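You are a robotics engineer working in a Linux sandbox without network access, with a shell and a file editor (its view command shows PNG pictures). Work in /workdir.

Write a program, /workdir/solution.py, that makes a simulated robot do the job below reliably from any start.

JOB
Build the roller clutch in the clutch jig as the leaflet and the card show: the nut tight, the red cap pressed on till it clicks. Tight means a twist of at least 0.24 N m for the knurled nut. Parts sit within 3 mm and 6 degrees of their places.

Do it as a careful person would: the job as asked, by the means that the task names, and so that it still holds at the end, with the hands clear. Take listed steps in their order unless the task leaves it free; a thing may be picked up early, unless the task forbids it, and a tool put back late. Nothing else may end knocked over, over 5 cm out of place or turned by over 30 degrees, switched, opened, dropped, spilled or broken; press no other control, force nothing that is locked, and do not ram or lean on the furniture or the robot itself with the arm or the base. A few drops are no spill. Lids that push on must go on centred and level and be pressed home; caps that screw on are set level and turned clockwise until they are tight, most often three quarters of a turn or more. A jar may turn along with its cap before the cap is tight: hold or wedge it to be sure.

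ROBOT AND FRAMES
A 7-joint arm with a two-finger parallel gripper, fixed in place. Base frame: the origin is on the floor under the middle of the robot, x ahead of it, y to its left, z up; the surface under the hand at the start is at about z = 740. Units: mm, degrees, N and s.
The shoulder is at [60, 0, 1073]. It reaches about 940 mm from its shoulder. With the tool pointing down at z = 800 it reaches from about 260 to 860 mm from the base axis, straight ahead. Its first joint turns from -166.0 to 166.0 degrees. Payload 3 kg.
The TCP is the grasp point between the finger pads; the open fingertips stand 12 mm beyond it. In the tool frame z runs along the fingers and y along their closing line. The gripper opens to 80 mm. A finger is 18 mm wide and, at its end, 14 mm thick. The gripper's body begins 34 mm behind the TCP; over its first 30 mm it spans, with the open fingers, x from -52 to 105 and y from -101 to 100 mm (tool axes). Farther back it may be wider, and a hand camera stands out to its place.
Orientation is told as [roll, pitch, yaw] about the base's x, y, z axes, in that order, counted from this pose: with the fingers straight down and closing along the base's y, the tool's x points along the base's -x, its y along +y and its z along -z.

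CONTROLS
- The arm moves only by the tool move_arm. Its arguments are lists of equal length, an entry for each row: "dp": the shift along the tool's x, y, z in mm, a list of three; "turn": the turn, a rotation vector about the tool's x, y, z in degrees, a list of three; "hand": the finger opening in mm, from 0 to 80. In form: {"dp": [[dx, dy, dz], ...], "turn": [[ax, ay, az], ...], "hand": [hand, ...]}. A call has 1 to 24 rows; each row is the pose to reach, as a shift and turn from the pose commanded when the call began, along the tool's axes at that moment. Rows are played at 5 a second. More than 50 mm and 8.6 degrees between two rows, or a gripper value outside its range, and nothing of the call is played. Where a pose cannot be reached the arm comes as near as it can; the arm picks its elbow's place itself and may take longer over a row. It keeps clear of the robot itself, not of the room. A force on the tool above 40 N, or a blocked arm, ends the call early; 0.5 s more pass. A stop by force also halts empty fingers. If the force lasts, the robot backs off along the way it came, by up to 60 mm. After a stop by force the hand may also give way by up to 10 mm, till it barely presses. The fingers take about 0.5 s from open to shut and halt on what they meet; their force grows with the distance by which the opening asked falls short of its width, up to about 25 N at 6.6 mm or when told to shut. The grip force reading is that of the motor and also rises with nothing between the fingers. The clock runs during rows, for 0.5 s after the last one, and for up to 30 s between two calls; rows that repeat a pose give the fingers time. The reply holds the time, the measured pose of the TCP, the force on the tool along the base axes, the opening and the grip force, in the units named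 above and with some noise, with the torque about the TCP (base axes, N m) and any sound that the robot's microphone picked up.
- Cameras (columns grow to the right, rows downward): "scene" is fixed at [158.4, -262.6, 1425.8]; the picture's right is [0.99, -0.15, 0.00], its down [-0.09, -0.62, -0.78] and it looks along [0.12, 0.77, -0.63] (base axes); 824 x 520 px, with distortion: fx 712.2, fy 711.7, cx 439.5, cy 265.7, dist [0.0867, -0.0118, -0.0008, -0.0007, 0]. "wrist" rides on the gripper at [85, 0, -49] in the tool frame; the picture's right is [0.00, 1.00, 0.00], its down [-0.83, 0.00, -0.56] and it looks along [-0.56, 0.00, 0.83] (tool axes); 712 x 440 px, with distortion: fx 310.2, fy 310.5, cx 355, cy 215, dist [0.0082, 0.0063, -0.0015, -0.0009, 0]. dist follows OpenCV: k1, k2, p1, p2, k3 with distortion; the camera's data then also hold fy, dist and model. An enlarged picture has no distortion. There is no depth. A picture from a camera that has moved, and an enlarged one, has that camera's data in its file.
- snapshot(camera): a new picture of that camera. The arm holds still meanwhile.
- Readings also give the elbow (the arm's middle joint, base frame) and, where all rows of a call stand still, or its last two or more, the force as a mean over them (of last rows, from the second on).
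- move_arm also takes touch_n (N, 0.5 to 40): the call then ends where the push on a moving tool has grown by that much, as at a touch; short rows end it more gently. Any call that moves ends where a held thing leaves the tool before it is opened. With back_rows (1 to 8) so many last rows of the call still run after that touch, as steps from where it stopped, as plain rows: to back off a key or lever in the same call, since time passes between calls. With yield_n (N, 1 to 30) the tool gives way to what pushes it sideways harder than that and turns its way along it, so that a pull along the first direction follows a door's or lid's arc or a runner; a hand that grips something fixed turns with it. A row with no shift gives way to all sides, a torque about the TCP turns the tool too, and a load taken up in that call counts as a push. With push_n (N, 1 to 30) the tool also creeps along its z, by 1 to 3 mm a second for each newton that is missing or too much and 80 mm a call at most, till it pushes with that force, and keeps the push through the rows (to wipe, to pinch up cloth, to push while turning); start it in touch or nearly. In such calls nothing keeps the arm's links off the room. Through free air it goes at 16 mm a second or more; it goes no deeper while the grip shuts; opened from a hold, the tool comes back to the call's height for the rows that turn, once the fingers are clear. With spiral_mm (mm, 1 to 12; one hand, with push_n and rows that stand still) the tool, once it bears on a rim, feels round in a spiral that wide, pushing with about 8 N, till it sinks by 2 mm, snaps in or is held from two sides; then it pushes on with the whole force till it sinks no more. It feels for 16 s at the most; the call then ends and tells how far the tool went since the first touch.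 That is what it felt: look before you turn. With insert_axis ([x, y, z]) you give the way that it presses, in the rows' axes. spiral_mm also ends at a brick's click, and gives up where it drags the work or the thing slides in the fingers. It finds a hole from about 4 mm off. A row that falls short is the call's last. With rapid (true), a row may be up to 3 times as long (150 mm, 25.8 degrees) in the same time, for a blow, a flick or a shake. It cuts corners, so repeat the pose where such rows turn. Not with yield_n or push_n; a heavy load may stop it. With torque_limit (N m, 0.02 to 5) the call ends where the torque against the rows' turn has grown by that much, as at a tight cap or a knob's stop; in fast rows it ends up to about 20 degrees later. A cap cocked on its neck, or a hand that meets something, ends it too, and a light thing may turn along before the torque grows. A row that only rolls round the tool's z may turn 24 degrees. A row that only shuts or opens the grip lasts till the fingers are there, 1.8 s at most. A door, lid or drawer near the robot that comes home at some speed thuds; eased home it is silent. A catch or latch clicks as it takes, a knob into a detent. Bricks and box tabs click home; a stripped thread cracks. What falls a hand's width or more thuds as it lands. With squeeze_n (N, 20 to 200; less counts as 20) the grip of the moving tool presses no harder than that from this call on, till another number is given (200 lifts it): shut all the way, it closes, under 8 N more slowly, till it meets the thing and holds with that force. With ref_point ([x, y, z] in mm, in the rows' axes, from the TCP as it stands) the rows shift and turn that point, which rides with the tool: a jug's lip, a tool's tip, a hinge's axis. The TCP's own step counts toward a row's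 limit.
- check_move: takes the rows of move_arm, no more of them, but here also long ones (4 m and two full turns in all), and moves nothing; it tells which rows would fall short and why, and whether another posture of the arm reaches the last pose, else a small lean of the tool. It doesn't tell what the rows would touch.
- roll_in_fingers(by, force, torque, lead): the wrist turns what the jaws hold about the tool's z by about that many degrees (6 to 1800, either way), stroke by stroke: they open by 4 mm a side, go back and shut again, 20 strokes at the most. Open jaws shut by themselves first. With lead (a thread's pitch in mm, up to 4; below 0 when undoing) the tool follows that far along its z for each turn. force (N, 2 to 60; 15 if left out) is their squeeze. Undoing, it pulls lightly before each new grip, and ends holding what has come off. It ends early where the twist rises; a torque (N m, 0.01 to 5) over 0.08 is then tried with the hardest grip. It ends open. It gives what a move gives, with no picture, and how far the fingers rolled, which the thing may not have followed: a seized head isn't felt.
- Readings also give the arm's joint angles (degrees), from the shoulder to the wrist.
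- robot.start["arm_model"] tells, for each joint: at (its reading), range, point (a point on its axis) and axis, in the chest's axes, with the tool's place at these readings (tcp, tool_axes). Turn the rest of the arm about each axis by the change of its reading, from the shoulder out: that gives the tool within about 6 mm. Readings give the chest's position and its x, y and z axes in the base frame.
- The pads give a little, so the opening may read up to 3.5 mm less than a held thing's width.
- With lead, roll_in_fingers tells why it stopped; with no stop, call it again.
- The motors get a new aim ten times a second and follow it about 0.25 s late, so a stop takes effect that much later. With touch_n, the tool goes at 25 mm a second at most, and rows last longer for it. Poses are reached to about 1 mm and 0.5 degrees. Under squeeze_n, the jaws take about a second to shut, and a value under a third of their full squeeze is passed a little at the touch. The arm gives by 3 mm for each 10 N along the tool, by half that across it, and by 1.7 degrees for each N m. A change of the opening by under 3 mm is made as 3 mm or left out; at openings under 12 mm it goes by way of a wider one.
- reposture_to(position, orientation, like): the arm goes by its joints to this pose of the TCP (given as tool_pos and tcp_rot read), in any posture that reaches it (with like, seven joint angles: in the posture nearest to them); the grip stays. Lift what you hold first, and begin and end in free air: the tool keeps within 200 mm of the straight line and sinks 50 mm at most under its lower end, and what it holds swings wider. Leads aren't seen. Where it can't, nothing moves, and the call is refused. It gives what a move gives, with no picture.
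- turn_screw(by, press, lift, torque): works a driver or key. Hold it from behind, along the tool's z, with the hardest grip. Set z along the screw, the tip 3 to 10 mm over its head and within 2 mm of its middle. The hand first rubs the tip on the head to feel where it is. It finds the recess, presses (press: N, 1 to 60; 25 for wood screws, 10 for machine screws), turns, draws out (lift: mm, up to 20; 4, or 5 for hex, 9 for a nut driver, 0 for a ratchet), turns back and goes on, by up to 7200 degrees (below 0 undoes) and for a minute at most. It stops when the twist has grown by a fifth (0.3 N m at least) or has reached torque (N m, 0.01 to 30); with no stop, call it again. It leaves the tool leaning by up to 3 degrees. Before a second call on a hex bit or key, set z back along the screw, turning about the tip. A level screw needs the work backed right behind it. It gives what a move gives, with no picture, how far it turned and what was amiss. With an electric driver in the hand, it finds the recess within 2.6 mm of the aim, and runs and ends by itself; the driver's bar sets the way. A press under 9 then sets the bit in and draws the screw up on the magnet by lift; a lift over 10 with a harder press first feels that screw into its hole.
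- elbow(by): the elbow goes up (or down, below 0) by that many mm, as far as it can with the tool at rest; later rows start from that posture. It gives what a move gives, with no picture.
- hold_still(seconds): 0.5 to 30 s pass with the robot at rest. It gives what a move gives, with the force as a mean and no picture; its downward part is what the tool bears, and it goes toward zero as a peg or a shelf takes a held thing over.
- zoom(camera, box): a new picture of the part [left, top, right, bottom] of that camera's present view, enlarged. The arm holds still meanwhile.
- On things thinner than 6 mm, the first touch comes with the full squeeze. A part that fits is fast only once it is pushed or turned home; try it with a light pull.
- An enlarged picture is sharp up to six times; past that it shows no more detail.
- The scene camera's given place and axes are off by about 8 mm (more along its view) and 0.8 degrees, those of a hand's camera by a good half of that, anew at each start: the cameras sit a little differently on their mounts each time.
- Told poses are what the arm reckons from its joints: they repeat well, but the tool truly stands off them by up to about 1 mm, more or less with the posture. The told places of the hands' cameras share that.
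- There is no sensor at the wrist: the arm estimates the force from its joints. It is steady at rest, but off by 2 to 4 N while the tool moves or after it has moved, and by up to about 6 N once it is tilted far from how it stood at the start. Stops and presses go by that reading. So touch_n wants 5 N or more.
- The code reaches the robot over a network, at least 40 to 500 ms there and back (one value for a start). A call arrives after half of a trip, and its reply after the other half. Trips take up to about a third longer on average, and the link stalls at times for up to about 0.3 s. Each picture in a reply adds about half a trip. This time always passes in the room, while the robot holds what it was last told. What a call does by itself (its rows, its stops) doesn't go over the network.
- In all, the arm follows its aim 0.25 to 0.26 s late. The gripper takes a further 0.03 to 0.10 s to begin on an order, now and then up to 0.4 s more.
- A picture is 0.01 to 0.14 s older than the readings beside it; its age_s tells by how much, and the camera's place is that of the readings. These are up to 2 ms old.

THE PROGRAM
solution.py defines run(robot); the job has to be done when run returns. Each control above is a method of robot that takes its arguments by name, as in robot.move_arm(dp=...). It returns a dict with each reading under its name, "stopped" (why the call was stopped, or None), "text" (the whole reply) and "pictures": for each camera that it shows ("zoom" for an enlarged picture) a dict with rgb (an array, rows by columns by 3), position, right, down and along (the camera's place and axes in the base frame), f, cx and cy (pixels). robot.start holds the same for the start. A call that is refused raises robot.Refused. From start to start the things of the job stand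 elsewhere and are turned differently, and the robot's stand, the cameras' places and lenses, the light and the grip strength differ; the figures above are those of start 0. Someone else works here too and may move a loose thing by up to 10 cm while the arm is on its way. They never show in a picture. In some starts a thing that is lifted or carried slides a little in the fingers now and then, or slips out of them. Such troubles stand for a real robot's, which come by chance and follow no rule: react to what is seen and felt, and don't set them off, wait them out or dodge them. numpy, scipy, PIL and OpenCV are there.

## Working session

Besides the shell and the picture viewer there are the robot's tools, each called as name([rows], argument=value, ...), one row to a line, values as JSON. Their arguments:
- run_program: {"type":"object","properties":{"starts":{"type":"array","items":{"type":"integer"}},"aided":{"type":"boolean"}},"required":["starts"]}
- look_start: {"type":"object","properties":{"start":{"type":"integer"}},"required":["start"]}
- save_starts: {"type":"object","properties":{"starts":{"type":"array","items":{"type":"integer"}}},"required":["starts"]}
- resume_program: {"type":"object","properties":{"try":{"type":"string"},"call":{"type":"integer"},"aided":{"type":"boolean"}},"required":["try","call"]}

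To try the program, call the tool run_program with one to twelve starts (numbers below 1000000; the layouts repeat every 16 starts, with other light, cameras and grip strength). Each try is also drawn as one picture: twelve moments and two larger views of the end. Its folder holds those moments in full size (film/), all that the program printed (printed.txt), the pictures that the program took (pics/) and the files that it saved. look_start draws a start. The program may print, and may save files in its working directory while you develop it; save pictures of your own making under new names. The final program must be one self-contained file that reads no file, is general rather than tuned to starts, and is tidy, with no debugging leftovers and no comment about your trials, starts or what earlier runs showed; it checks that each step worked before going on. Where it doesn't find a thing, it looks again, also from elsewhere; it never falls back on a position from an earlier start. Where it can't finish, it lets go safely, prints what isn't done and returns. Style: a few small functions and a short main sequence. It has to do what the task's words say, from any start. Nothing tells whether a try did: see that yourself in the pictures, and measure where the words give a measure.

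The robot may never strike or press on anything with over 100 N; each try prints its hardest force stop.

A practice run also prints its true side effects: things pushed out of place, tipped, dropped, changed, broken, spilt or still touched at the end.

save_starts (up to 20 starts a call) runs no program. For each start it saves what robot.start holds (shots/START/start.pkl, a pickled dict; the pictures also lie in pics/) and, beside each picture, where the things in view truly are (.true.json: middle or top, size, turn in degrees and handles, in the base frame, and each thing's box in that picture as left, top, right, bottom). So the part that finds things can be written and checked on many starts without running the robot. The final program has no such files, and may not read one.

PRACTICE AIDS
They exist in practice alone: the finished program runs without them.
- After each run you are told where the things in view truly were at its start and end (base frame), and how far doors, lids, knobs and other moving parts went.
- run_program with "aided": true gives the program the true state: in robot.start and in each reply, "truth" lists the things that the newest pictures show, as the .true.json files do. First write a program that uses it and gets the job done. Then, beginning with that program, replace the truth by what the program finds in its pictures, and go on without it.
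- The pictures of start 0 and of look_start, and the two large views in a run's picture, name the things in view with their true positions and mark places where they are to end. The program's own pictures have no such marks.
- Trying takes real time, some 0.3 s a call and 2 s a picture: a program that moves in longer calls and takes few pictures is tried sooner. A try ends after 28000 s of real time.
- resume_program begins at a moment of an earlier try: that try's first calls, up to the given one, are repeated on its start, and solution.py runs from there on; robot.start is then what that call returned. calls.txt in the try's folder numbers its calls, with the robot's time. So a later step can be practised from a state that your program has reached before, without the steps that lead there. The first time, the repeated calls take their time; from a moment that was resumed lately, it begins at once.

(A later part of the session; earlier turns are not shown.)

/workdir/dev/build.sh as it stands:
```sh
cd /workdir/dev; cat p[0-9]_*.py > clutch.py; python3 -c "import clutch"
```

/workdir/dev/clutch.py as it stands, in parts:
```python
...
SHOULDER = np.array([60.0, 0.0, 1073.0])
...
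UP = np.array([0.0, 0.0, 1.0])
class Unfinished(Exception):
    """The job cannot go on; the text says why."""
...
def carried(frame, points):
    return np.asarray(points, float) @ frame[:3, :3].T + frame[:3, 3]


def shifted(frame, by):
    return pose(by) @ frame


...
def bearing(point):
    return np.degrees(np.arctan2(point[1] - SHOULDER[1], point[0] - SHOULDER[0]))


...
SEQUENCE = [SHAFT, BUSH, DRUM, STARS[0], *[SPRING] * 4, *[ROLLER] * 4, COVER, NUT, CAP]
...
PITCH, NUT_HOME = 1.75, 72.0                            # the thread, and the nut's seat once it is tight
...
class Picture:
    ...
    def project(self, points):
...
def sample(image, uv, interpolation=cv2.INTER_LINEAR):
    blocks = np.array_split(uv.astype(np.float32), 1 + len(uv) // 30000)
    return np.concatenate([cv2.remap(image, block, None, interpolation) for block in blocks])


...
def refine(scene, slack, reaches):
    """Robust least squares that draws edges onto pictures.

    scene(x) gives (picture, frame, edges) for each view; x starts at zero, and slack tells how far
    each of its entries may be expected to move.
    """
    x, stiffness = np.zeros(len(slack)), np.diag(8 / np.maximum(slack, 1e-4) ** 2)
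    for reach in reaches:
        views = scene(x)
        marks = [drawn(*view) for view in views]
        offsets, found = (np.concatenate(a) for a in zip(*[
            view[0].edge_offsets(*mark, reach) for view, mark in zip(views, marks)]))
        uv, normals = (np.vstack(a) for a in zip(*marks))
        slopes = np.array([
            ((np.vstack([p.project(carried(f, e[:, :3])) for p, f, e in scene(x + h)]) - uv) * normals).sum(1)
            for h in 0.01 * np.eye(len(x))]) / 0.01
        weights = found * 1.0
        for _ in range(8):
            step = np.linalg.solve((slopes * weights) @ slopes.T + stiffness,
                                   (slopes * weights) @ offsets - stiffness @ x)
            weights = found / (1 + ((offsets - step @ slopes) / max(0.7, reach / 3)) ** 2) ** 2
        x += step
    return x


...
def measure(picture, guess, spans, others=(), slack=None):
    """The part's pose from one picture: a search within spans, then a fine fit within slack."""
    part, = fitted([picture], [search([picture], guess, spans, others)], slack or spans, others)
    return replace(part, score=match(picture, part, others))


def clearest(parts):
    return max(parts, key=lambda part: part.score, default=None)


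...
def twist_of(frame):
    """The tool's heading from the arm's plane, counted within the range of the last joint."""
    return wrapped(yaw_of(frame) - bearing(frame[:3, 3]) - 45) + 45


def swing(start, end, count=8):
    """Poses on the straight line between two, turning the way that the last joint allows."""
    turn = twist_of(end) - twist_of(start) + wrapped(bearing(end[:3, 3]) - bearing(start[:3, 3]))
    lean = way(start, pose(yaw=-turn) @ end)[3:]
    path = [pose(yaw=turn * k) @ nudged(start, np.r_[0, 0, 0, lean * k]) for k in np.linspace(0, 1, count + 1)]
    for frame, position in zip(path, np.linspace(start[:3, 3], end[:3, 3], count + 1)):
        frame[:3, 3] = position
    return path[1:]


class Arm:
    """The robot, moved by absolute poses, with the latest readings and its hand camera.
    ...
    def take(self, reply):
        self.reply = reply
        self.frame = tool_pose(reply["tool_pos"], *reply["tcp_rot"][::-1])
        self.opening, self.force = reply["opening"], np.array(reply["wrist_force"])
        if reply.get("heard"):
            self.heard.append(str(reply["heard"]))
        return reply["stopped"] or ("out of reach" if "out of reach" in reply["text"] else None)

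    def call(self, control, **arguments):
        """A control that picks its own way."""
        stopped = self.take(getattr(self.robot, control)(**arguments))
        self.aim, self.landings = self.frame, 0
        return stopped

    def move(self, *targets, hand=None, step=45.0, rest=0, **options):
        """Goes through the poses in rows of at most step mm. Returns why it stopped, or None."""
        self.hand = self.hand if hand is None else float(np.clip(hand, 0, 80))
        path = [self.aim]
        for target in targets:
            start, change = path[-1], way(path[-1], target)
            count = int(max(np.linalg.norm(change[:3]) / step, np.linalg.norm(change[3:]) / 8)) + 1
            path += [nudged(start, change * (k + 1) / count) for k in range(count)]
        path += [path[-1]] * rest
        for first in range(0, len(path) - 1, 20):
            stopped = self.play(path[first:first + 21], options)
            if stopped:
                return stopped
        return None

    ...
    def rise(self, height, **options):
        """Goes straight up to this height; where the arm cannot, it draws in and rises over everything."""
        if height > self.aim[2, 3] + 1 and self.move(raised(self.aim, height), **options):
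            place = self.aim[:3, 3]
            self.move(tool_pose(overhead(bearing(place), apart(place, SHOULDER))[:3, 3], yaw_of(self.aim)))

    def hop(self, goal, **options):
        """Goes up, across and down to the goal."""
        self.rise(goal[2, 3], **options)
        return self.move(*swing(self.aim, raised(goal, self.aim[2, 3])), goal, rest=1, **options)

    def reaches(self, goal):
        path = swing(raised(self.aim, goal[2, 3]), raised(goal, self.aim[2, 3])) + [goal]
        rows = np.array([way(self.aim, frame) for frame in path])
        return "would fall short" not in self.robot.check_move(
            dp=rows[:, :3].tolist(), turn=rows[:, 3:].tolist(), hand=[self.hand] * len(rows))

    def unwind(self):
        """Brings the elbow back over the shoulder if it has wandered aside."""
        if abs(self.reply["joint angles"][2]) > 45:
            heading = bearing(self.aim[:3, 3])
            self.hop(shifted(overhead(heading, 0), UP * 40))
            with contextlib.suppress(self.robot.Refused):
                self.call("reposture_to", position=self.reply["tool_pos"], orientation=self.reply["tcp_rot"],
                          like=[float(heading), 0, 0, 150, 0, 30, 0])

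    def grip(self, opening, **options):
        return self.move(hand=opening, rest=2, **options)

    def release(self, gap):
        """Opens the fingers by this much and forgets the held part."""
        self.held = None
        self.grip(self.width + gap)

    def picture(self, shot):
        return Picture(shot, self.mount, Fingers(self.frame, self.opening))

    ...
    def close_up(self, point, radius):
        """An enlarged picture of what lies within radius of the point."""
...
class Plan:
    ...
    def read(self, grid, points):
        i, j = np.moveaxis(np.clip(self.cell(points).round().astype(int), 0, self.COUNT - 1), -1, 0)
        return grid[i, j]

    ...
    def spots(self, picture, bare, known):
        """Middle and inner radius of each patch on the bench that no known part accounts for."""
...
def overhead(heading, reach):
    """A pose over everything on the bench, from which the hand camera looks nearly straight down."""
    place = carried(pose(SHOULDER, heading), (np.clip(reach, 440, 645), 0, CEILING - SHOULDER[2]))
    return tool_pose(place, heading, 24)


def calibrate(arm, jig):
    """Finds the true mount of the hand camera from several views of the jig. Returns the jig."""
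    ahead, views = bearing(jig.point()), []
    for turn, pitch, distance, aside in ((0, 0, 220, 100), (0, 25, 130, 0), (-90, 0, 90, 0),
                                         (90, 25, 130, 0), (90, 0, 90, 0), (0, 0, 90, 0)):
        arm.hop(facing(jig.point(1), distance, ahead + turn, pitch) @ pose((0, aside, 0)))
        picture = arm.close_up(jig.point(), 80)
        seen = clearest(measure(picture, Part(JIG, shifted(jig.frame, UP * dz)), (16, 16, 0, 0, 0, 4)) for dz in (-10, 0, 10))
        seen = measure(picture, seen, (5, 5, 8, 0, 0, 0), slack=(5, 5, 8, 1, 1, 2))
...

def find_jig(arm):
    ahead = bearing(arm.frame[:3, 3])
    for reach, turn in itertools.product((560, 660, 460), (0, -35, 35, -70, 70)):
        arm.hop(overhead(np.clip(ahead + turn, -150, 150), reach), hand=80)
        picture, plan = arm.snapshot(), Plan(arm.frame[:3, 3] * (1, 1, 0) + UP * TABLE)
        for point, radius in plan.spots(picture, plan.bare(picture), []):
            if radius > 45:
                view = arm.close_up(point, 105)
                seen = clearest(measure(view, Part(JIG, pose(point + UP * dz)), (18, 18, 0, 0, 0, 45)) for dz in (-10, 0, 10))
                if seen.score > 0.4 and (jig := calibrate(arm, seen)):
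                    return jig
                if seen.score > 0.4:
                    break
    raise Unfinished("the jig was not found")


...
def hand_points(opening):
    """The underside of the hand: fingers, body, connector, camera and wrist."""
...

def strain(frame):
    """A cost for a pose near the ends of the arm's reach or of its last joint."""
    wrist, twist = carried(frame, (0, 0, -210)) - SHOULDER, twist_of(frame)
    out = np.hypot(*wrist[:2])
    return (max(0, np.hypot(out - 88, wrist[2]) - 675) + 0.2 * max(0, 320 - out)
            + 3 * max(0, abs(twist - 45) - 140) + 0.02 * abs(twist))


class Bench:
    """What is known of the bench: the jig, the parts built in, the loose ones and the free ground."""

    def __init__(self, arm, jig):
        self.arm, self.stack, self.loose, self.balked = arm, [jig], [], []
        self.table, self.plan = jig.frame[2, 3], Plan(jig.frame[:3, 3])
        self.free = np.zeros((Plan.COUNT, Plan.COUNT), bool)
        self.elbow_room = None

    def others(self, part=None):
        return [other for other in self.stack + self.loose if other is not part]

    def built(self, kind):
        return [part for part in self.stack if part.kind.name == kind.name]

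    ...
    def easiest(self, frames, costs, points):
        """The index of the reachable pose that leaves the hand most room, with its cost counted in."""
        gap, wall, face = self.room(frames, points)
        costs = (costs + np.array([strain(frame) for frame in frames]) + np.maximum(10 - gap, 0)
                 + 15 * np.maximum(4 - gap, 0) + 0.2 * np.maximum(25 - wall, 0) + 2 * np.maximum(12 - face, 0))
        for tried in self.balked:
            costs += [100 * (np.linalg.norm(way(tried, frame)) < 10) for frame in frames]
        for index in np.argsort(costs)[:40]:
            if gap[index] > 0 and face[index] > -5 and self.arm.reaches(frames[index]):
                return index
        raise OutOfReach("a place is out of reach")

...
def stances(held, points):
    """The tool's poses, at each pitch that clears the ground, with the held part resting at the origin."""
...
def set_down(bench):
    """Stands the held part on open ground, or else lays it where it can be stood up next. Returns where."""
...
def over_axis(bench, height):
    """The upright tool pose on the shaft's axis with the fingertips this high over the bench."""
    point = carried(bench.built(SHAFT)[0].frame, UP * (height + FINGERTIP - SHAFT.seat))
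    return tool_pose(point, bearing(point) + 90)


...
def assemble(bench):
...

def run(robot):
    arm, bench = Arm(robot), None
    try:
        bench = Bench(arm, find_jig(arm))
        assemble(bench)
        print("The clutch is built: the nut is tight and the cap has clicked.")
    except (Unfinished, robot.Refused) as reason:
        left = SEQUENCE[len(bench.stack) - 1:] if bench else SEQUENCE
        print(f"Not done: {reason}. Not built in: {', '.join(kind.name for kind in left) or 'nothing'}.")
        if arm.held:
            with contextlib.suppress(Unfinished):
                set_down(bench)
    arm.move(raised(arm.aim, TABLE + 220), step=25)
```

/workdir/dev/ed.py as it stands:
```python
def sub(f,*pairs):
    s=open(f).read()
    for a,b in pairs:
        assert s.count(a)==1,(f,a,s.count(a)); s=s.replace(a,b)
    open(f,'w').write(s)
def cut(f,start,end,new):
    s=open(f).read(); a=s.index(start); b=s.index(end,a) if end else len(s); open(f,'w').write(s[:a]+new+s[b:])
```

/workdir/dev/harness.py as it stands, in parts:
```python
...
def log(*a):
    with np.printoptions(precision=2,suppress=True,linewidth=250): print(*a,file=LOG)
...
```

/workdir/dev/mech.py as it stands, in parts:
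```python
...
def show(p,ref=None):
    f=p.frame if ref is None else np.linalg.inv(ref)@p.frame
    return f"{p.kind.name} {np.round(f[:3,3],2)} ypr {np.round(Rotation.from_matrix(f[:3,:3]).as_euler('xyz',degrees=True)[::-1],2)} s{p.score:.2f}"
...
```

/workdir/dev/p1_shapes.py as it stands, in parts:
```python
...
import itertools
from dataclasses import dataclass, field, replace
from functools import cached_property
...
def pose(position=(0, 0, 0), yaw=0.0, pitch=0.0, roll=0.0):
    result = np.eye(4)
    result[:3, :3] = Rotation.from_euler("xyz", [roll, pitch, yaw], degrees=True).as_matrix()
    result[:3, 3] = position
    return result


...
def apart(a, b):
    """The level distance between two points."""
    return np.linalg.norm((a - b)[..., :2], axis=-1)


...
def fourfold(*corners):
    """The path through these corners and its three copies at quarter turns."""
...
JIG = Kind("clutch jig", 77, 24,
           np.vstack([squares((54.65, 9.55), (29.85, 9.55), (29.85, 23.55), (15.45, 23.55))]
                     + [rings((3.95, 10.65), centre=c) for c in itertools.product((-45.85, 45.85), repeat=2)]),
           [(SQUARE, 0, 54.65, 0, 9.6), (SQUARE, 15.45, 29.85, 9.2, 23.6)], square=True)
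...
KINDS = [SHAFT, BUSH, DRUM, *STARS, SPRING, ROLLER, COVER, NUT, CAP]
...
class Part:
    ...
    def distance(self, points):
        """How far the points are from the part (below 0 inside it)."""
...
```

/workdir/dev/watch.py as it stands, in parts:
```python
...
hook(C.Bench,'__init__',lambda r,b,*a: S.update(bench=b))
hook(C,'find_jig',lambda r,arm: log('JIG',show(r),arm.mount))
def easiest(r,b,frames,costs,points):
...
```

```bash
cd /workdir/dev; cat > /tmp/e.py <<'EOF'
import sys; sys.path.insert(0,'/workdir/dev')
from ed import *
cut('p3_arm.py','    def unwind(self):','    def grip(','''    def retreat(self):
        """Draws in, high over the bench, with the elbow over the shoulder."""
        heading = bearing(self.aim[:3, 3])
        self.hop(shifted(overhead(heading, 0), UP * 40))
        with contextlib.suppress(self.robot.Refused):
            self.call("reposture_to", position=self.reply["tool_pos"], orientation=self.reply["tcp_rot"],
                      like=[float(heading), 0, 0, 150, 0, 30, 0])

    def unwind(self):
        """Retreats if the elbow has wandered aside or the arm is at the end of its reach."""
        if abs(self.reply["joint angles"][2]) > 45 or overreach(self.aim) > 20:
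            self.retreat()

''')
sub('p3_arm.py',('''def swing(start''','''def overreach(frame):
    """How far the wrist lies outside the distances from the shoulder at which the arm is at ease."""
    wrist = carried(frame, (0, 0, -210)) - SHOULDER
    out = np.hypot(*wrist[:2])
    return max(0, np.hypot(out - 88, wrist[2]) - 675) + 0.2 * max(0, 320 - out)


def strain(frame):
    """A cost for a pose near the ends of the arm's reach or of its last joint."""
    twist = twist_of(frame)
    return overreach(frame) + 3 * max(0, abs(twist - 45) - 140) + 0.02 * abs(twist)


def swing(start'''))
cut('p6_bench.py','def strain(frame):','class Bench:','')
sub('p6_bench.py',('''        for index in np.argsort(costs)[:40]:
            if gap[index] > 0 and face[index] > -5 and self.arm.reaches(frames[index]):
                return index
''','''        order = [index for index in np.argsort(costs) if gap[index] > 0 and face[index] > -5]
        for count in (15, 60):
            for index in order[:count]:
                if self.arm.reaches(frames[index]):
                    return index
            self.arm.retreat()
'''))
sub('p7_job.py',('''    for _ in range(8):
        arm.hop(over_axis(bench, NUT_HOME + 1.5)''','''    for _ in range(16):
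        arm.hop(over_axis(bench, NUT_HOME + 1.5)'''))
cut('p7_job.py','def run(robot):',None,'''def give_up(bench, reason):
    """Tells what is left to do, and puts down what is in the fingers: on open ground, or else where it is."""
    left = [kind.name for kind in SEQUENCE[len(bench.stack) - 1:]]
    print(f"Not done: {reason}." + f" Not built in: {', '.join(left)}." * bool(left))
    arm = bench.arm
    with contextlib.suppress(Unfinished):
        if arm.held:
            set_down(bench)
    with contextlib.suppress(Unfinished):
        if arm.held:
            arm.move(shifted(arm.aim, UP * (bench.table - arm.aim[2, 3])), step=4, touch_n=6)
            arm.release(12)


def run(robot):
    arm = Arm(robot)
    jig = find_jig(arm)
    if not jig:
        print("Not done: the jig was not found, so nothing is built.")
        return
    bench = Bench(arm, jig)
    try:
        assemble(bench)
        print("The clutch is built: the nut is tight and the cap has clicked.")
    except (Unfinished, robot.Refused) as reason:
        give_up(bench, reason)
    arm.rise(bench.table + 220, step=25)
''')
sub('p5_find_calib.py',('''    raise Unfinished("the jig was not found")''','''    return None'''),
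('''def find_jig(arm):
''','''def find_jig(arm):
    """Looks over the bench from one place after another. Returns the jig, or None."""
'''))
sub('watch.py',("log('JIG',show(r),arm.mount)","log('JIG',r and show(r),arm.mount)"))
EOF
python3 /tmp/e.py && sh build.sh; python3 -m pyflakes clutch.py 2>&1 | head; awk 'length>120{print FILENAME":"FNR": "length}' p[1-7]*.py
```

```text
python3.13: No module named pyflakes
p1_shapes.py:159: 121
p1_shapes.py:182: 122
p2_vision.py:263: 121
p4_bench.py:39: 123
p5_find_calib.py:23: 126
p5_find_calib.py:58: 126
p6_bench.py:54: 122
p7_job.py:32: 126
p7_job.py:48: 121
p7_job.py:100: 129
p7_job.py:104: 128
```

```bash
cd /workdir/dev; awk 'length>120{print FILENAME":"FNR": "$0}' p[1-7]*.py; python3 - <<'EOF'
import ast,re,collections
s=open('clutch.py').read(); t=ast.parse(s)
names=[n.name for n in ast.walk(t) if isinstance(n,(ast.FunctionDef,ast.ClassDef))]+[x.id for n in t.body if isinstance(n,ast.Assign) for x in ast.walk(n.targets[0]) if isinstance(x,ast.Name)]+[a.name.split('.')[-1] for n in t.body if isinstance(n,(ast.Import,ast.ImportFrom)) for a in n.names]
print([n for n in names if len(re.findall(r'\b'+n+r'\b',s))<2])
print([a for a in set(re.findall(r'self\.(\w+)',s)) if len(re.findall(r'\.'+a+r'\b',s))<2 and 'def '+a not in s])
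print(len(s.split('\n')), len(names))
EOF
```

```text
p1_shapes.py:159:                         squares((14.9, 0.5), (8.95, 29.2), (8.75, 47.8)), fourfold((8.75, 8.75, 30), (8.75, 8.75, 47))]),
p1_shapes.py:182:            [(ROUND, 0, 9.4, 0, 11), (ROUND, 0, 7.5, 11, 13.2)], width=19, tips=4, seat=85, neck=(10, 19), warmth=(0.3, 1))
p2_vision.py:263:     colours = np.array([sample(picture.smooth, picture.project(part.point()[None, None]))[0, 0] for picture in pictures])
p4_bench.py:39:         return shown & (np.linalg.norm((tint - self.tint) * (1, 0.8), axis=-1) < 0.115) & (logs[..., 1] > self.light - 1.1)
p5_find_calib.py:23:         seen = clearest(measure(picture, Part(JIG, shifted(jig.frame, UP * dz)), (16, 16, 0, 0, 0, 4)) for dz in (-10, 0, 10))
p5_find_calib.py:58:                 seen = clearest(measure(view, Part(JIG, pose(point + UP * dz)), (18, 18, 0, 0, 0, 45)) for dz in (-10, 0, 10))
p6_bench.py:54:         for point, radius in sorted(self.plan.spots(picture, bare, self.others()), key=lambda spot: apart(spot[0], near)):
p7_job.py:32:             cost = 3 * (22 + pitch) if turn == 0 and pitch < -8 else 70 + 0.3 * abs(pitch) + abs(aside) + 20 * bool(turn % 90)
p7_job.py:48:     seen = clearest(measure(picture, replace(part, kind=kind), (span, span, 0, 0, 0, span * kind.square), bench.others())
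p7_job.py:100:     tool, part = min(stances(arm.held, points), key=lambda stance: round(min(3 * stance[1].tilt, 80 + abs(90 - stance[1].tilt))))
p7_job.py:104:     spot = spots[bench.easiest([shifted(spot @ tool, UP * 3) for spot in spots], [strain(spot @ grip) for spot in spots], both)]
['run', 'field', 'numpy']
['force']
1347 181
```

```bash
cd /workdir/dev; cat > /tmp/e.py <<'EOF'
import sys; sys.path.insert(0,'/workdir/dev')
from ed import *
sub('p1_shapes.py',('dataclass, field, replace','dataclass, replace'),
('''(8.75, 47.8)), fourfold((8.75''','''(8.75, 47.8)),
                        fourfold((8.75'''),
('''11, 13.2)], width=19, tips=4, seat=85, neck''','''11, 13.2)], width=19, tips=4, seat=85,
           neck'''))
sub('p2_vision.py',('''    colours = np.array([sample(picture.smooth, picture.project(part.point()[None, None]))[0, 0] for picture in pictures])
''','''    middle = part.point()[None, None]
    colours = np.array([sample(picture.smooth, picture.project(middle))[0, 0] for picture in pictures])
'''))
sub('p3_arm.py',('''        self.opening, self.force = reply["opening"], np.array(reply["wrist_force"])
''','''        self.opening = reply["opening"]
'''))
sub('p4_bench.py',('''        return shown & (np.linalg.norm((tint - self.tint) * (1, 0.8), axis=-1) < 0.115) & (logs[..., 1] > self.light - 1.1)
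''','''        alike = np.linalg.norm((tint - self.tint) * (1, 0.8), axis=-1) < 0.115
        return shown & alike & (logs[..., 1] > self.light - 1.1)
'''))
sub('p5_find_calib.py',('''        seen = clearest(measure(picture, Part(JIG, shifted(jig.frame, UP * dz)), (16, 16, 0, 0, 0, 4)) for dz in (-10, 0, 10))
        seen = measure(picture, seen, (5''','''        seen = measure(picture, rough_jig(picture, jig.frame, 16, 4), (5'''),
('''                view = arm.close_up(point, 105)
                seen = clearest(measure(view, Part(JIG, pose(point + UP * dz)), (18, 18, 0, 0, 0, 45)) for dz in (-10, 0, 10))
''','''                seen = rough_jig(arm.close_up(point, 105), pose(point), 18, 45)
'''),
('''def calibrate(arm, jig):''','''def rough_jig(picture, frame, span, turn):
    """The jig within this span and turn of the pose, as a camera whose mount is not yet known shows it."""
    return clearest(measure(picture, Part(JIG, shifted(frame, UP * height)), (span, span, 0, 0, 0, turn))
                    for height in (-10, 0, 10))


def calibrate(arm, jig):'''))
sub('p6_bench.py',('''        for point, radius in sorted(self.plan.spots(picture, bare, self.others()), key=lambda spot: apart(spot[0], near)):
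''','''        spots = self.plan.spots(picture, bare, self.others())
        for point, radius in sorted(spots, key=lambda spot: apart(spot[0], near)):
'''))
sub('p7_job.py',('''            cost = 3 * (22 + pitch) if turn == 0 and pitch < -8 else 70 + 0.3 * abs(pitch) + abs(aside) + 20 * bool(turn % 90)
            if part.distance(carried(tool, hand_points(across + 12))).min() > 0.5:
                yield tool, across, cost
''','''            moving = 70 + 0.3 * abs(pitch) + abs(aside) + 20 * bool(turn % 90)
            if part.distance(carried(tool, hand_points(across + 12))).min() > 0.5:
                yield tool, across, 3 * (22 + pitch) if turn == 0 and pitch < -8 else moving
'''),
('''    seen = clearest(measure(picture, replace(part, kind=kind), (span, span, 0, 0, 0, span * kind.square), bench.others())
                    for kind in KINDS if kind.name == part.kind.name)
''','''    spans = (span, span, 0, 0, 0, span * part.kind.square)
    seen = clearest(measure(picture, replace(part, kind=kind), spans, bench.others())
                    for kind in KINDS if kind.name == part.kind.name)
'''),
('''    tool, part = min(stances(arm.held, points), key=lambda stance: round(min(3 * stance[1].tilt, 80 + abs(90 - stance[1].tilt))))
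''','''    tool, part = min(stances(arm.held, points),
                     key=lambda stance: round(min(3 * stance[1].tilt, 80 + abs(90 - stance[1].tilt))))
'''),
('''    spot = spots[bench.easiest([shifted(spot @ tool, UP * 3) for spot in spots], [strain(spot @ grip) for spot in spots], both)]
''','''    frames = [shifted(spot @ tool, UP * 3) for spot in spots]
    spot = spots[bench.easiest(frames, [strain(spot @ grip) for spot in spots], both)]
'''))
EOF
python3 /tmp/e.py && sh build.sh; awk 'length>120' clutch.py; python3 -c "import clutch"; cp clutch.py ../solution.py; rm -rf ../dev_bak2; mkdir ../dev_bak2; cp p[1-7]*.py clutch.py watch.py ../dev_bak2
```

```text
(no output)
```

run_program(starts=[48,49,50,51,52,53,54,55,56,57,58,59], aided=false)

```text
start 48: the program ran to its end; ended at 602 s after 353 calls; force stops 0; side effects: none; picture: runs/031_start48/film.png
truly, at the start (base frame, mm): clutch shaft middle [299.0, 643.0, 780.0], turned -70.0 degrees; bronze bush middle [333.0, 444.0, 744.0], turned -131.0 degrees; clutch drum middle [83.0, 576.0, 755.0], turned 132.0 degrees; cam star middle [72.0, 732.0, 750.0], turned 7.0 degrees; rubber spring middle [373.0, 621.0, 750.0], turned 81.0 degrees; steel roller middle [361.0, 397.0, 750.0], turned -53.0 degrees; rubber spring middle [51.0, 445.0, 750.0], turned -104.0 degrees; steel roller middle [412.0, 373.0, 750.0], turned -90.0 degrees; rubber spring middle [336.0, 261.0, 750.0], turned -22.0 degrees; steel roller middle [397.0, 194.0, 750.0], turned -89.0 degrees; rubber spring middle [397.0, 243.0, 750.0], turned -163.0 degrees; steel roller middle [212.0, 370.0, 750.0], turned 84.0 degrees; clutch cover middle [474.0, 435.0, 746.0], turned 82.0 degrees; knurled nut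 middle [219.0, 427.0, 745.0], turned 121.0 degrees; thread cap middle [391.0, 539.0, 747.0], turned -135.0 degrees
truly, at the end (base frame, mm): clutch drum middle [267.0, 514.0, 788.0], turned 116.0 degrees; clutch cover middle [267.0, 514.0, 805.0], turned 111.0 degrees; knurled nut middle [267.0, 514.0, 817.0], turned 151.0 degrees; thread cap middle [267.0, 514.0, 831.0], turned -119.0 degrees; clutch leaflet middle [508.0, 720.0, 873.0], turned -49.0 degrees; clutch card middle [176.0, 831.0, 829.0], turned -45.0 degrees
The clutch is built: the nut is tight and the cap has clicked.

start 49: the program ran to its end; ended at 696 s after 349 calls; force stops 0; side effects: none; picture: runs/031_start49/film.png
truly, at the start (base frame, mm): clutch shaft middle [236.0, 447.0, 780.0], turned -157.0 degrees; bronze bush middle [396.0, 637.0, 744.0], turned 156.0 degrees; clutch drum middle [-33.0, 764.0, 755.0], turned 92.0 degrees; cam star middle [176.0, 714.0, 750.0], turned -96.0 degrees; rubber spring middle [362.0, 540.0, 750.0], turned 96.0 degrees; steel roller middle [325.0, 350.0, 750.0], turned -110.0 degrees; rubber spring middle [270.0, 341.0, 750.0], turned 122.0 degrees; steel roller middle [545.0, 369.0, 750.0], turned 52.0 degrees; rubber spring middle [259.0, 685.0, 750.0], turned 52.0 degrees; steel roller middle [338.0, 401.0, 750.0], turned 125.0 degrees; rubber spring middle [206.0, 368.0, 750.0], turned -75.0 degrees; steel roller middle [416.0, 432.0, 750.0], turned 169.0 degrees; clutch cover middle [94.0, 597.0, 746.0], turned 177.0 degrees; knurled nut middle [279.0, 738.0, 745.0], turned 6.0 degrees; thread cap middle [333.0, 477.0, 747.0], turned -159.0 degrees
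truly, at the end (base frame, mm): clutch drum middle [267.0, 585.0, 788.0], turned 77.0 degrees; steel roller middle [284.0, 563.0, 788.0], turned 170.0 degrees; clutch cover middle [267.0, 585.0, 805.0], turned 162.0 degrees; knurled nut middle [267.0, 585.0, 817.0], turned 10.0 degrees; thread cap middle [267.0, 585.0, 831.0], turned -159.0 degrees; clutch leaflet middle [477.0, 793.0, 873.0], turned -46.0 degrees; clutch card middle [171.0, 950.0, 829.0], turned -53.0 degrees
The clutch is built: the nut is tight and the cap has clicked.

start 50: the program ran to its end; ended at 654 s after 357 calls; force stops 0; side effects: none; picture: runs/031_start50/film.png
truly, at the start (base frame, mm): clutch shaft middle [643.0, -72.0, 780.0], turned 18.0 degrees; bronze bush middle [578.0, -310.0, 744.0], turned 37.0 degrees; clutch drum middle [519.0, -174.0, 755.0], turned 79.0 degrees; cam star middle [326.0, -238.0, 750.0], turned -141.0 degrees; rubber spring middle [378.0, -116.0, 750.0], turned 49.0 degrees; steel roller middle [363.0, -399.0, 750.0], turned -160.0 degrees; rubber spring middle [396.0, -156.0, 750.0], turned -32.0 degrees; steel roller middle [375.0, -296.0, 750.0], turned 97.0 degrees; rubber spring middle [213.0, -369.0, 750.0], turned 37.0 degrees; steel roller middle [510.0, -389.0, 750.0], turned 15.0 degrees; rubber spring middle [192.0, -345.0, 750.0], turned 19.0 degrees; steel roller middle [251.0, -443.0, 750.0], turned 50.0 degrees; clutch cover middle [398.0, -537.0, 746.0], turned 141.0 degrees; knurled nut middle [160.0, -377.0, 745.0], turned 130.0 degrees; thread cap middle [423.0, -87.0, 747.0], turned -63.0 degrees; clutch leaflet middle [618.0, -613.0, 873.0], turned -131.0 degrees
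truly, at the end (base frame, mm): clutch drum middle [444.0, -337.0, 788.0], turned 63.0 degrees; cam star middle [444.0, -338.0, 789.0], turned -136.0 degrees; clutch cover middle [444.0, -337.0, 805.0], turned 155.0 degrees; knurled nut middle [443.0, -337.0, 817.0], turned 148.0 degrees; thread cap middle [443.0, -338.0, 832.0], turned -95.0 degrees; clutch leaflet middle [618.0, -613.0, 873.0], turned -131.0 degrees; clutch card middle [754.0, -275.0, 829.0], turned -168.0 degrees
The clutch is built: the nut is tight and the cap has clicked.

start 51: the program ran to its end; ended at 777 s after 446 calls; force stops 0; side effects: none; picture: runs/031_start51/film.png
truly, at the start (base frame, mm): clutch shaft middle [372.0, 602.0, 780.0], turned -137.0 degrees; bronze bush middle [314.0, 341.0, 744.0], turned -142.0 degrees; clutch drum middle [121.0, 685.0, 755.0], turned -24.0 degrees; cam star middle [161.0, 531.0, 750.0], turned -45.0 degrees; rubber spring middle [453.0, 416.0, 750.0], turned 24.0 degrees; steel roller middle [505.0, 156.0, 750.0], turned 65.0 degrees; rubber spring middle [373.0, 377.0, 750.0], turned 81.0 degrees; steel roller middle [513.0, 635.0, 750.0], turned -180.0 degrees; rubber spring middle [291.0, 487.0, 750.0], turned 99.0 degrees; steel roller middle [352.0, 452.0, 750.0], turned 33.0 degrees; rubber spring middle [309.0, 446.0, 750.0], turned -149.0 degrees; steel roller middle [624.0, 450.0, 750.0], turned -104.0 degrees; clutch cover middle [547.0, 309.0, 746.0], turned -76.0 degrees; knurled nut middle [675.0, 422.0, 745.0], turned -139.0 degrees; thread cap middle [495.0, 451.0, 747.0], turned 138.0 degrees
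truly, at the end (base frame, mm): clutch drum middle [409.0, 514.0, 788.0], turned -55.0 degrees; cam star middle [409.0, 514.0, 789.0], turned -47.0 degrees; steel roller middle [425.0, 489.0, 788.0], turned 91.0 degrees; clutch cover middle [409.0, 514.0, 805.0], turned -47.0 degrees; knurled nut middle [408.0, 514.0, 817.0], turned -122.0 degrees; thread cap middle [408.0, 514.0, 832.0], turned 93.0 degrees; clutch leaflet middle [698.0, 686.0, 873.0], turned -46.0 degrees; clutch card middle [325.0, 862.0, 829.0], turned -28.0 degrees
The clutch is built: the nut is tight and the cap has clicked.

start 52: the program ran to its end; ended at 753 s after 370 calls; force stops 0; side effects: none; picture: runs/031_start52/film.png
truly, at the start (base frame, mm): clutch shaft middle [697.0, -43.0, 780.0], turned -44.0 degrees; bronze bush middle [526.0, 226.0, 744.0], turned 53.0 degrees; clutch drum middle [523.0, 418.0, 755.0], turned -8.0 degrees; cam star middle [370.0, 395.0, 750.0], turned -150.0 degrees; rubber spring middle [665.0, -164.0, 750.0], turned 109.0 degrees; steel roller middle [656.0, 113.0, 750.0], turned 167.0 degrees; rubber spring middle [458.0, 95.0, 750.0], turned 134.0 degrees; steel roller middle [364.0, -85.0, 750.0], turned 135.0 degrees; rubber spring middle [741.0, 115.0, 750.0], turned 14.0 degrees; steel roller middle [666.0, 279.0, 750.0], turned 46.0 degrees; rubber spring middle [653.0, 39.0, 750.0], turned -67.0 degrees; steel roller middle [532.0, -122.0, 750.0], turned 55.0 degrees; clutch cover middle [453.0, 5.0, 746.0], turned -85.0 degrees; knurled nut middle [473.0, 314.0, 745.0], turned -106.0 degrees; thread cap middle [543.0, 319.0, 747.0], turned -65.0 degrees; grey plug middle [369.0, 588.0, 747.0], turned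 -90.0 degrees
truly, at the end (base frame, mm): clutch drum middle [552.0, 124.0, 788.0], turned -37.0 degrees; cam star middle [552.0, 125.0, 789.0], turned 177.0 degrees; steel roller middle [547.0, 97.0, 788.0], turned 95.0 degrees; rubber spring middle [524.0, 117.0, 788.0], turned -54.0 degrees; clutch cover middle [552.0, 125.0, 805.0], turned -74.0 degrees; knurled nut middle [552.0, 125.0, 817.0], turned -137.0 degrees; thread cap middle [552.0, 125.0, 832.0], turned -81.0 degrees; clutch leaflet middle [872.0, 110.0, 873.0], turned -88.0 degrees; clutch card middle [793.0, 457.0, 829.0], turned -108.0 degrees
The clutch is built: the nut is tight and the cap has clicked.

start 53: the program ran to its end; ended at 726 s after 392 calls; force stops 0; side effects: none; picture: runs/031_start53/film.png
truly, at the start (base frame, mm): clutch shaft middle [593.0, 390.0, 780.0], turned 99.0 degrees; bronze bush middle [654.0, 275.0, 744.0], turned 104.0 degrees; clutch drum middle [537.0, 488.0, 755.0], turned 75.0 degrees; cam star middle [384.0, 427.0, 750.0], turned -62.0 degrees; rubber spring middle [444.0, 340.0, 750.0], turned -88.0 degrees; steel roller middle [535.0, 162.0, 750.0], turned 61.0 degrees; rubber spring middle [417.0, 132.0, 750.0], turned -144.0 degrees; steel roller middle [535.0, 65.0, 750.0], turned -32.0 degrees; rubber spring middle [511.0, 286.0, 750.0], turned 96.0 degrees; steel roller middle [418.0, 16.0, 750.0], turned 117.0 degrees; rubber spring middle [363.0, 185.0, 750.0], turned -56.0 degrees; steel roller middle [505.0, 350.0, 750.0], turned -180.0 degrees; clutch cover middle [616.0, 11.0, 746.0], turned 135.0 degrees; knurled nut middle [479.0, 151.0, 745.0], turned 168.0 degrees; thread cap middle [576.0, 273.0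, 747.0], turned 41.0 degrees
truly, at the end (base frame, mm): clutch drum middle [502.0, 225.0, 788.0], turned 59.0 degrees; cam star middle [502.0, 225.0, 789.0], turned -92.0 degrees; steel roller middle [497.0, 198.0, 788.0], turned 29.0 degrees; rubber spring middle [474.0, 216.0, 788.0], turned -130.0 degrees; steel roller middle [473.0, 229.0, 788.0], turned 148.0 degrees; clutch cover middle [502.0, 225.0, 805.0], turned 163.0 degrees; knurled nut middle [502.0, 225.0, 817.0], turned 95.0 degrees; thread cap middle [502.0, 225.0, 831.0], turned 72.0 degrees; clutch leaflet middle [805.0, 209.0, 873.0], turned -92.0 degrees; clutch card middle [711.0, 552.0, 829.0], turned -127.0 degrees
The clutch is built: the nut is tight and the cap has clicked.

start 54: the program ran to its end; ended at 645 s after 358 calls; force stops 0; side effects: none; picture: runs/031_start54/film.png
truly, at the start (base frame, mm): clutch shaft middle [296.0, 435.0, 780.0], turned 129.0 degrees; bronze bush middle [420.0, 319.0, 744.0], turned -119.0 degrees; clutch drum middle [279.0, 806.0, 755.0], turned -72.0 degrees; cam star middle [119.0, 727.0, 750.0], turned 169.0 degrees; rubber spring middle [583.0, 466.0, 750.0], turned -43.0 degrees; steel roller middle [422.0, 420.0, 750.0], turned -68.0 degrees; rubber spring middle [505.0, 313.0, 750.0], turned -127.0 degrees; steel roller middle [623.0, 605.0, 750.0], turned -47.0 degrees; rubber spring middle [553.0, 547.0, 750.0], turned 104.0 degrees; steel roller middle [470.0, 413.0, 750.0], turned 141.0 degrees; rubber spring middle [632.0, 459.0, 750.0], turned -4.0 degrees; steel roller middle [543.0, 453.0, 750.0], turned -71.0 degrees; clutch cover middle [420.0, 742.0, 746.0], turned 126.0 degrees; knurled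 nut middle [367.0, 578.0, 745.0], turned -171.0 degrees; thread cap middle [540.0, 391.0, 747.0], turned -76.0 degrees
truly, at the end (base frame, mm): clutch drum middle [443.0, 550.0, 788.0], turned 140.0 degrees; clutch cover middle [443.0, 549.0, 805.0], turned -42.0 degrees; knurled nut middle [443.0, 549.0, 817.0], turned 99.0 degrees; thread cap middle [443.0, 549.0, 831.0], turned -61.0 degrees; clutch leaflet middle [663.0, 769.0, 873.0], turned -45.0 degrees
The clutch is built: the nut is tight and the cap has clicked.

start 55: the program ran to its end; ended at 712 s after 355 calls; force stops 0; side effects: none; picture: runs/031_start55/film.png
truly, at the start (base frame, mm): clutch shaft middle [389.0, 314.0, 780.0], turned -45.0 degrees; bronze bush middle [409.0, 153.0, 744.0], turned 8.0 degrees; clutch drum middle [640.0, 298.0, 755.0], turned -79.0 degrees; cam star middle [511.0, 392.0, 750.0], turned 0.0 degrees; rubber spring middle [604.0, -149.0, 750.0], turned -53.0 degrees; steel roller middle [545.0, -114.0, 750.0], turned 93.0 degrees; rubber spring middle [545.0, 293.0, 750.0], turned -148.0 degrees; steel roller middle [672.0, -161.0, 750.0], turned -38.0 degrees; rubber spring middle [671.0, 10.0, 750.0], turned -137.0 degrees; steel roller middle [473.0, 163.0, 750.0], turned -177.0 degrees; rubber spring middle [635.0, -83.0, 750.0], turned -153.0 degrees; steel roller middle [616.0, 32.0, 750.0], turned 93.0 degrees; clutch cover middle [467.0, -57.0, 746.0], turned 22.0 degrees; knurled nut middle [677.0, 121.0, 745.0], turned -176.0 degrees; thread cap middle [631.0, 119.0, 747.0], turned -1.0 degrees
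truly, at the end (base frame, mm): clutch shaft middle [552.0, 125.0, 790.0], turned -90.0 degrees; clutch drum middle [552.0, 126.0, 788.0], turned -96.0 degrees; steel roller middle [547.0, 98.0, 788.0], turned -134.0 degrees; clutch cover middle [552.0, 126.0, 805.0], turned 52.0 degrees; knurled nut middle [552.0, 125.0, 817.0], turned 154.0 degrees; thread cap middle [552.0, 125.0, 832.0], turned -153.0 degrees; clutch leaflet middle [852.0, 82.0, 873.0], turned -88.0 degrees
The clutch is built: the nut is tight and the cap has clicked.

start 56: the program ran to its end; ended at 598 s after 352 calls; force stops 0; side effects: none; picture: runs/031_start56/film.png
truly, at the start (base frame, mm): clutch shaft middle [349.0, 335.0, 780.0], turned -51.0 degrees; bronze bush middle [500.0, -16.0, 744.0], turned -56.0 degrees; clutch drum middle [454.0, 420.0, 755.0], turned 76.0 degrees; cam star middle [376.0, 156.0, 750.0], turned 3.0 degrees; rubber spring middle [407.0, 305.0, 750.0], turned 107.0 degrees; steel roller middle [535.0, 269.0, 750.0], turned -126.0 degrees; rubber spring middle [546.0, -98.0, 750.0], turned -117.0 degrees; steel roller middle [579.0, -43.0, 750.0], turned -180.0 degrees; rubber spring middle [342.0, 222.0, 750.0], turned 109.0 degrees; steel roller middle [361.0, 98.0, 750.0], turned 86.0 degrees; rubber spring middle [474.0, -161.0, 750.0], turned -63.0 degrees; steel roller middle [434.0, 68.0, 750.0], turned -45.0 degrees; clutch cover middle [628.0, 231.0, 746.0], turned -146.0 degrees; knurled nut middle [369.0, 50.0, 745.0], turned -90.0 degrees; thread cap middle [319.0, -141.0, 747.0], turned -1.0 degrees
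truly, at the end (base frame, mm): clutch drum middle [502.0, 124.0, 788.0], turned 45.0 degrees; clutch cover middle [502.0, 124.0, 805.0], turned -150.0 degrees; knurled nut middle [502.0, 125.0, 817.0], turned -107.0 degrees; thread cap middle [502.0, 125.0, 832.0], turned 59.0 degrees; clutch leaflet middle [815.0, 115.0, 873.0], turned -94.0 degrees; clutch card middle [730.0, 471.0, 829.0], turned -75.0 degrees
The clutch is built: the nut is tight and the cap has clicked.

start 57: the program ran to its end; ended at 881 s after 526 calls; force stops 0; side effects: none; picture: runs/031_start57/film.png
truly, at the start (base frame, mm): clutch shaft middle [29.0, 557.0, 780.0], turned 165.0 degrees; bronze bush middle [158.0, 496.0, 744.0], turned 58.0 degrees; clutch drum middle [94.0, 829.0, 755.0], turned 132.0 degrees; cam star middle [131.0, 711.0, 750.0], turned 46.0 degrees; rubber spring middle [424.0, 337.0, 750.0], turned 114.0 degrees; steel roller middle [157.0, 427.0, 750.0], turned -35.0 degrees; rubber spring middle [359.0, 615.0, 750.0], turned -130.0 degrees; steel roller middle [328.0, 484.0, 750.0], turned -46.0 degrees; rubber spring middle [433.0, 515.0, 750.0], turned -92.0 degrees; steel roller middle [290.0, 660.0, 750.0], turned 86.0 degrees; rubber spring middle [245.0, 514.0, 750.0], turned 180.0 degrees; steel roller middle [359.0, 546.0, 750.0], turned -22.0 degrees; clutch cover middle [232.0, 784.0, 746.0], turned -134.0 degrees; knurled nut middle [305.0, 397.0, 745.0], turned 109.0 degrees; thread cap middle [332.0, 578.0, 747.0], turned 158.0 degrees
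truly, at the end (base frame, mm): clutch shaft middle [231.0, 620.0, 790.0], turned 135.0 degrees; clutch drum middle [232.0, 620.0, 788.0], turned 84.0 degrees; cam star middle [232.0, 620.0, 789.0], turned -45.0 degrees; rubber spring middle [245.0, 647.0, 788.0], turned 145.0 degrees; steel roller middle [254.0, 637.0, 788.0], turned -47.0 degrees; rubber spring middle [219.0, 595.0, 788.0], turned -98.0 degrees; steel roller middle [216.0, 644.0, 788.0], turned -2.0 degrees; rubber spring middle [207.0, 633.0, 788.0], turned -15.0 degrees; steel roller middle [290.0, 660.0, 750.0], turned 86.0 degrees; rubber spring middle [258.0, 608.0, 788.0], turned -134.0 degrees; steel roller middle [209.0, 603.0, 788.0], turned -50.0 degrees; clutch cover middle [232.0, 784.0, 746.0], turned -134.0 degrees; knurled nut middle [305.0, 397.0, 745.0], turned 109.0 degrees; thread cap middle [332.0, 578.0, 747.0], turned 158.0 degrees; clutch leaflet middle [464.0, 825.0, 873.0], turned -48.0 degrees; clutch card middle [154.0, 1010.0, 829.0], turned -65.0 degrees
Not done: the steel roller does not go in. Not built in: steel roller, clutch cover, knurled nut, thread cap.

start 58: the program ran to its end; ended at 305 s after 168 calls; force stops 0; side effects: none; picture: runs/031_start58/film.png
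truly, at the start (base frame, mm): clutch shaft middle [234.0, 563.0, 780.0], turned 50.0 degrees; bronze bush middle [87.0, 471.0, 744.0], turned -4.0 degrees; clutch drum middle [238.0, 768.0, 755.0], turned 31.0 degrees; cam star middle [97.0, 583.0, 750.0], turned -146.0 degrees; rubber spring middle [503.0, 567.0, 750.0], turned 156.0 degrees; steel roller middle [493.0, 402.0, 750.0], turned -93.0 degrees; rubber spring middle [452.0, 520.0, 750.0], turned -127.0 degrees; steel roller middle [403.0, 479.0, 750.0], turned -159.0 degrees; rubber spring middle [146.0, 526.0, 750.0], turned -15.0 degrees; steel roller middle [283.0, 371.0, 750.0], turned 45.0 degrees; rubber spring middle [531.0, 330.0, 750.0], turned 169.0 degrees; steel roller middle [429.0, 419.0, 750.0], turned 127.0 degrees; clutch cover middle [220.0, 414.0, 746.0], turned -93.0 degrees; knurled nut middle [450.0, 305.0, 745.0], turned -19.0 degrees; thread cap middle [570.0, 450.0, 747.0], turned -29.0 degrees
truly, at the end (base frame, mm): clutch shaft middle [338.0, 514.0, 790.0], turned 45.0 degrees; bronze bush middle [338.0, 515.0, 774.0], turned -50.0 degrees; clutch drum middle [338.0, 515.0, 788.0], turned -44.0 degrees; cam star middle [338.0, 514.0, 789.0], turned 136.0 degrees; rubber spring middle [503.0, 567.0, 750.0], turned 156.0 degrees; steel roller middle [493.0, 402.0, 750.0], turned -93.0 degrees; rubber spring middle [452.0, 520.0, 750.0], turned -127.0 degrees; steel roller middle [403.0, 479.0, 750.0], turned -159.0 degrees; rubber spring middle [146.0, 526.0, 750.0], turned -15.0 degrees; steel roller middle [283.0, 371.0, 750.0], turned 45.0 degrees; rubber spring middle [360.0, 530.0, 784.0], turned -134.0 degrees; steel roller middle [429.0, 419.0, 750.0], turned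 127.0 degrees; clutch cover middle [220.0, 414.0, 746.0], turned -93.0 degrees; knurled nut middle [450.0, 305.0, 745.0], turned -19.0 degrees; thread cap middle [570.0, 450.0, 747.0], turned -29.0 degrees
Not done: a place is out of reach. Not built in: rubber spring, rubber spring, rubber spring, rubber spring, steel roller, steel roller, steel roller, steel roller, clutch cover, knurled nut, thread cap.

start 59: the program ran to its end; ended at 627 s after 375 calls; force stops 0; side effects: none; picture: runs/031_start59/film.png
truly, at the start (base frame, mm): clutch shaft middle [328.0, 695.0, 780.0], turned 13.0 degrees; bronze bush middle [50.0, 710.0, 744.0], turned 72.0 degrees; clutch drum middle [169.0, 780.0, 755.0], turned 32.0 degrees; cam star middle [191.0, 378.0, 750.0], turned 133.0 degrees; rubber spring middle [94.0, 540.0, 750.0], turned -22.0 degrees; steel roller middle [395.0, 582.0, 750.0], turned -120.0 degrees; rubber spring middle [432.0, 445.0, 750.0], turned 38.0 degrees; steel roller middle [399.0, 509.0, 750.0], turned 133.0 degrees; rubber spring middle [310.0, 636.0, 750.0], turned -143.0 degrees; steel roller middle [381.0, 622.0, 750.0], turned 169.0 degrees; rubber spring middle [442.0, 331.0, 750.0], turned 120.0 degrees; steel roller middle [504.0, 509.0, 750.0], turned -134.0 degrees; clutch cover middle [183.0, 600.0, 746.0], turned -66.0 degrees; knurled nut middle [161.0, 468.0, 745.0], turned 134.0 degrees; thread cap middle [533.0, 406.0, 747.0], turned -135.0 degrees
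truly, at the end (base frame, mm): clutch drum middle [302.0, 550.0, 788.0], turned 60.0 degrees; cam star middle [302.0, 549.0, 789.0], turned 132.0 degrees; clutch cover middle [302.0, 549.0, 805.0], turned -114.0 degrees; knurled nut middle [302.0, 549.0, 817.0], turned 104.0 degrees; thread cap middle [302.0, 549.0, 831.0], turned -144.0 degrees; clutch leaflet middle [518.0, 769.0, 873.0], turned -44.0 degrees
The clutch is built: the nut is tight and the cap has clicked.
```

```bash
cd /workdir; ls runs/031_start58; sed -n '118,150p' runs/031_start58/calls.txt | cut -c1-200; ls runs/031_start58/pics | grep png | tail -22 | tr '\n' ' '; echo; tail -n 60 runs/031_start57/calls.txt | cut -c1-150 | head -40
```

```text
calls.txt
film
film.png
pics
printed.txt
solution.py
118 200.8 s move_arm
119 201.3 s zoom
120 203.1 s move_arm
121 203.5 s zoom
122 205.6 s move_arm
123 207.5 s move_arm
124 208.1 s check_move
125 213.1 s move_arm
126 214.4 s move_arm
127 214.8 s zoom
128 215.8 s zoom
129 217.3 s move_arm
130 219.1 s move_arm
131 220.4 s move_arm
132 221.9 s move_arm
133 223.4 s move_arm
134 225.1 s move_arm
135 225.6 s zoom
136 228.7 s move_arm
137 231.6 s move_arm
138 232.1 s snapshot
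139 233.0 s zoom
140 233.9 s zoom
141 234.9 s zoom
142 235.8 s check_move
143 239.7 s move_arm
144 240.2 s zoom
145 240.8 s check_move
146 245.4 s move_arm
147 245.9 s zoom
148 246.6 s check_move
149 247.0 s check_move
150 251.9 s move_arm
114_zoom.png 121_zoom.png 125_zoom.png 127_zoom.png 134_zoom.png 135_zoom.png 142_zoom.png 145_zoom.png 147_zoom.png 154_zoom.png 155_zoom.png 163_zoom.png 167_wrist.png 168_zoom.png 169_zoom.png 170_zoom.png 173_zoom.png 177_zoom.png 182_zoom.png 186_zoom.png 189_zoom.png 195_zoom.png 
467 769.5 s move_arm
468 769.8 s zoom
469 776.9 s check_move
470 781.5 s move_arm
471 781.8 s zoom
472 783.5 s move_arm
473 783.9 s zoom
474 786.5 s move_arm
475 789.3 s move_arm
476 789.6 s snapshot
477 790.3 s zoom
478 791.1 s zoom
479 792.0 s zoom
480 792.9 s zoom
481 793.6 s zoom
482 794.7 s check_move
483 799.6 s move_arm
484 801.0 s move_arm
485 801.2 s zoom
486 801.6 s check_move
487 801.9 s check_move
488 806.9 s move_arm
489 809.0 s move_arm
490 809.4 s zoom
491 809.8 s check_move
492 814.6 s move_arm
493 816.9 s move_arm
494 817.1 s zoom
495 824.3 s check_move
496 828.9 s move_arm
497 829.2 s zoom
498 831.0 s move_arm
499 831.3 s zoom
500 833.9 s move_arm
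501 836.7 s move_arm
502 837.0 s snapshot
503 837.9 s zoom
504 838.8 s zoom
505 839.6 s zoom
506 840.2 s zoom
```

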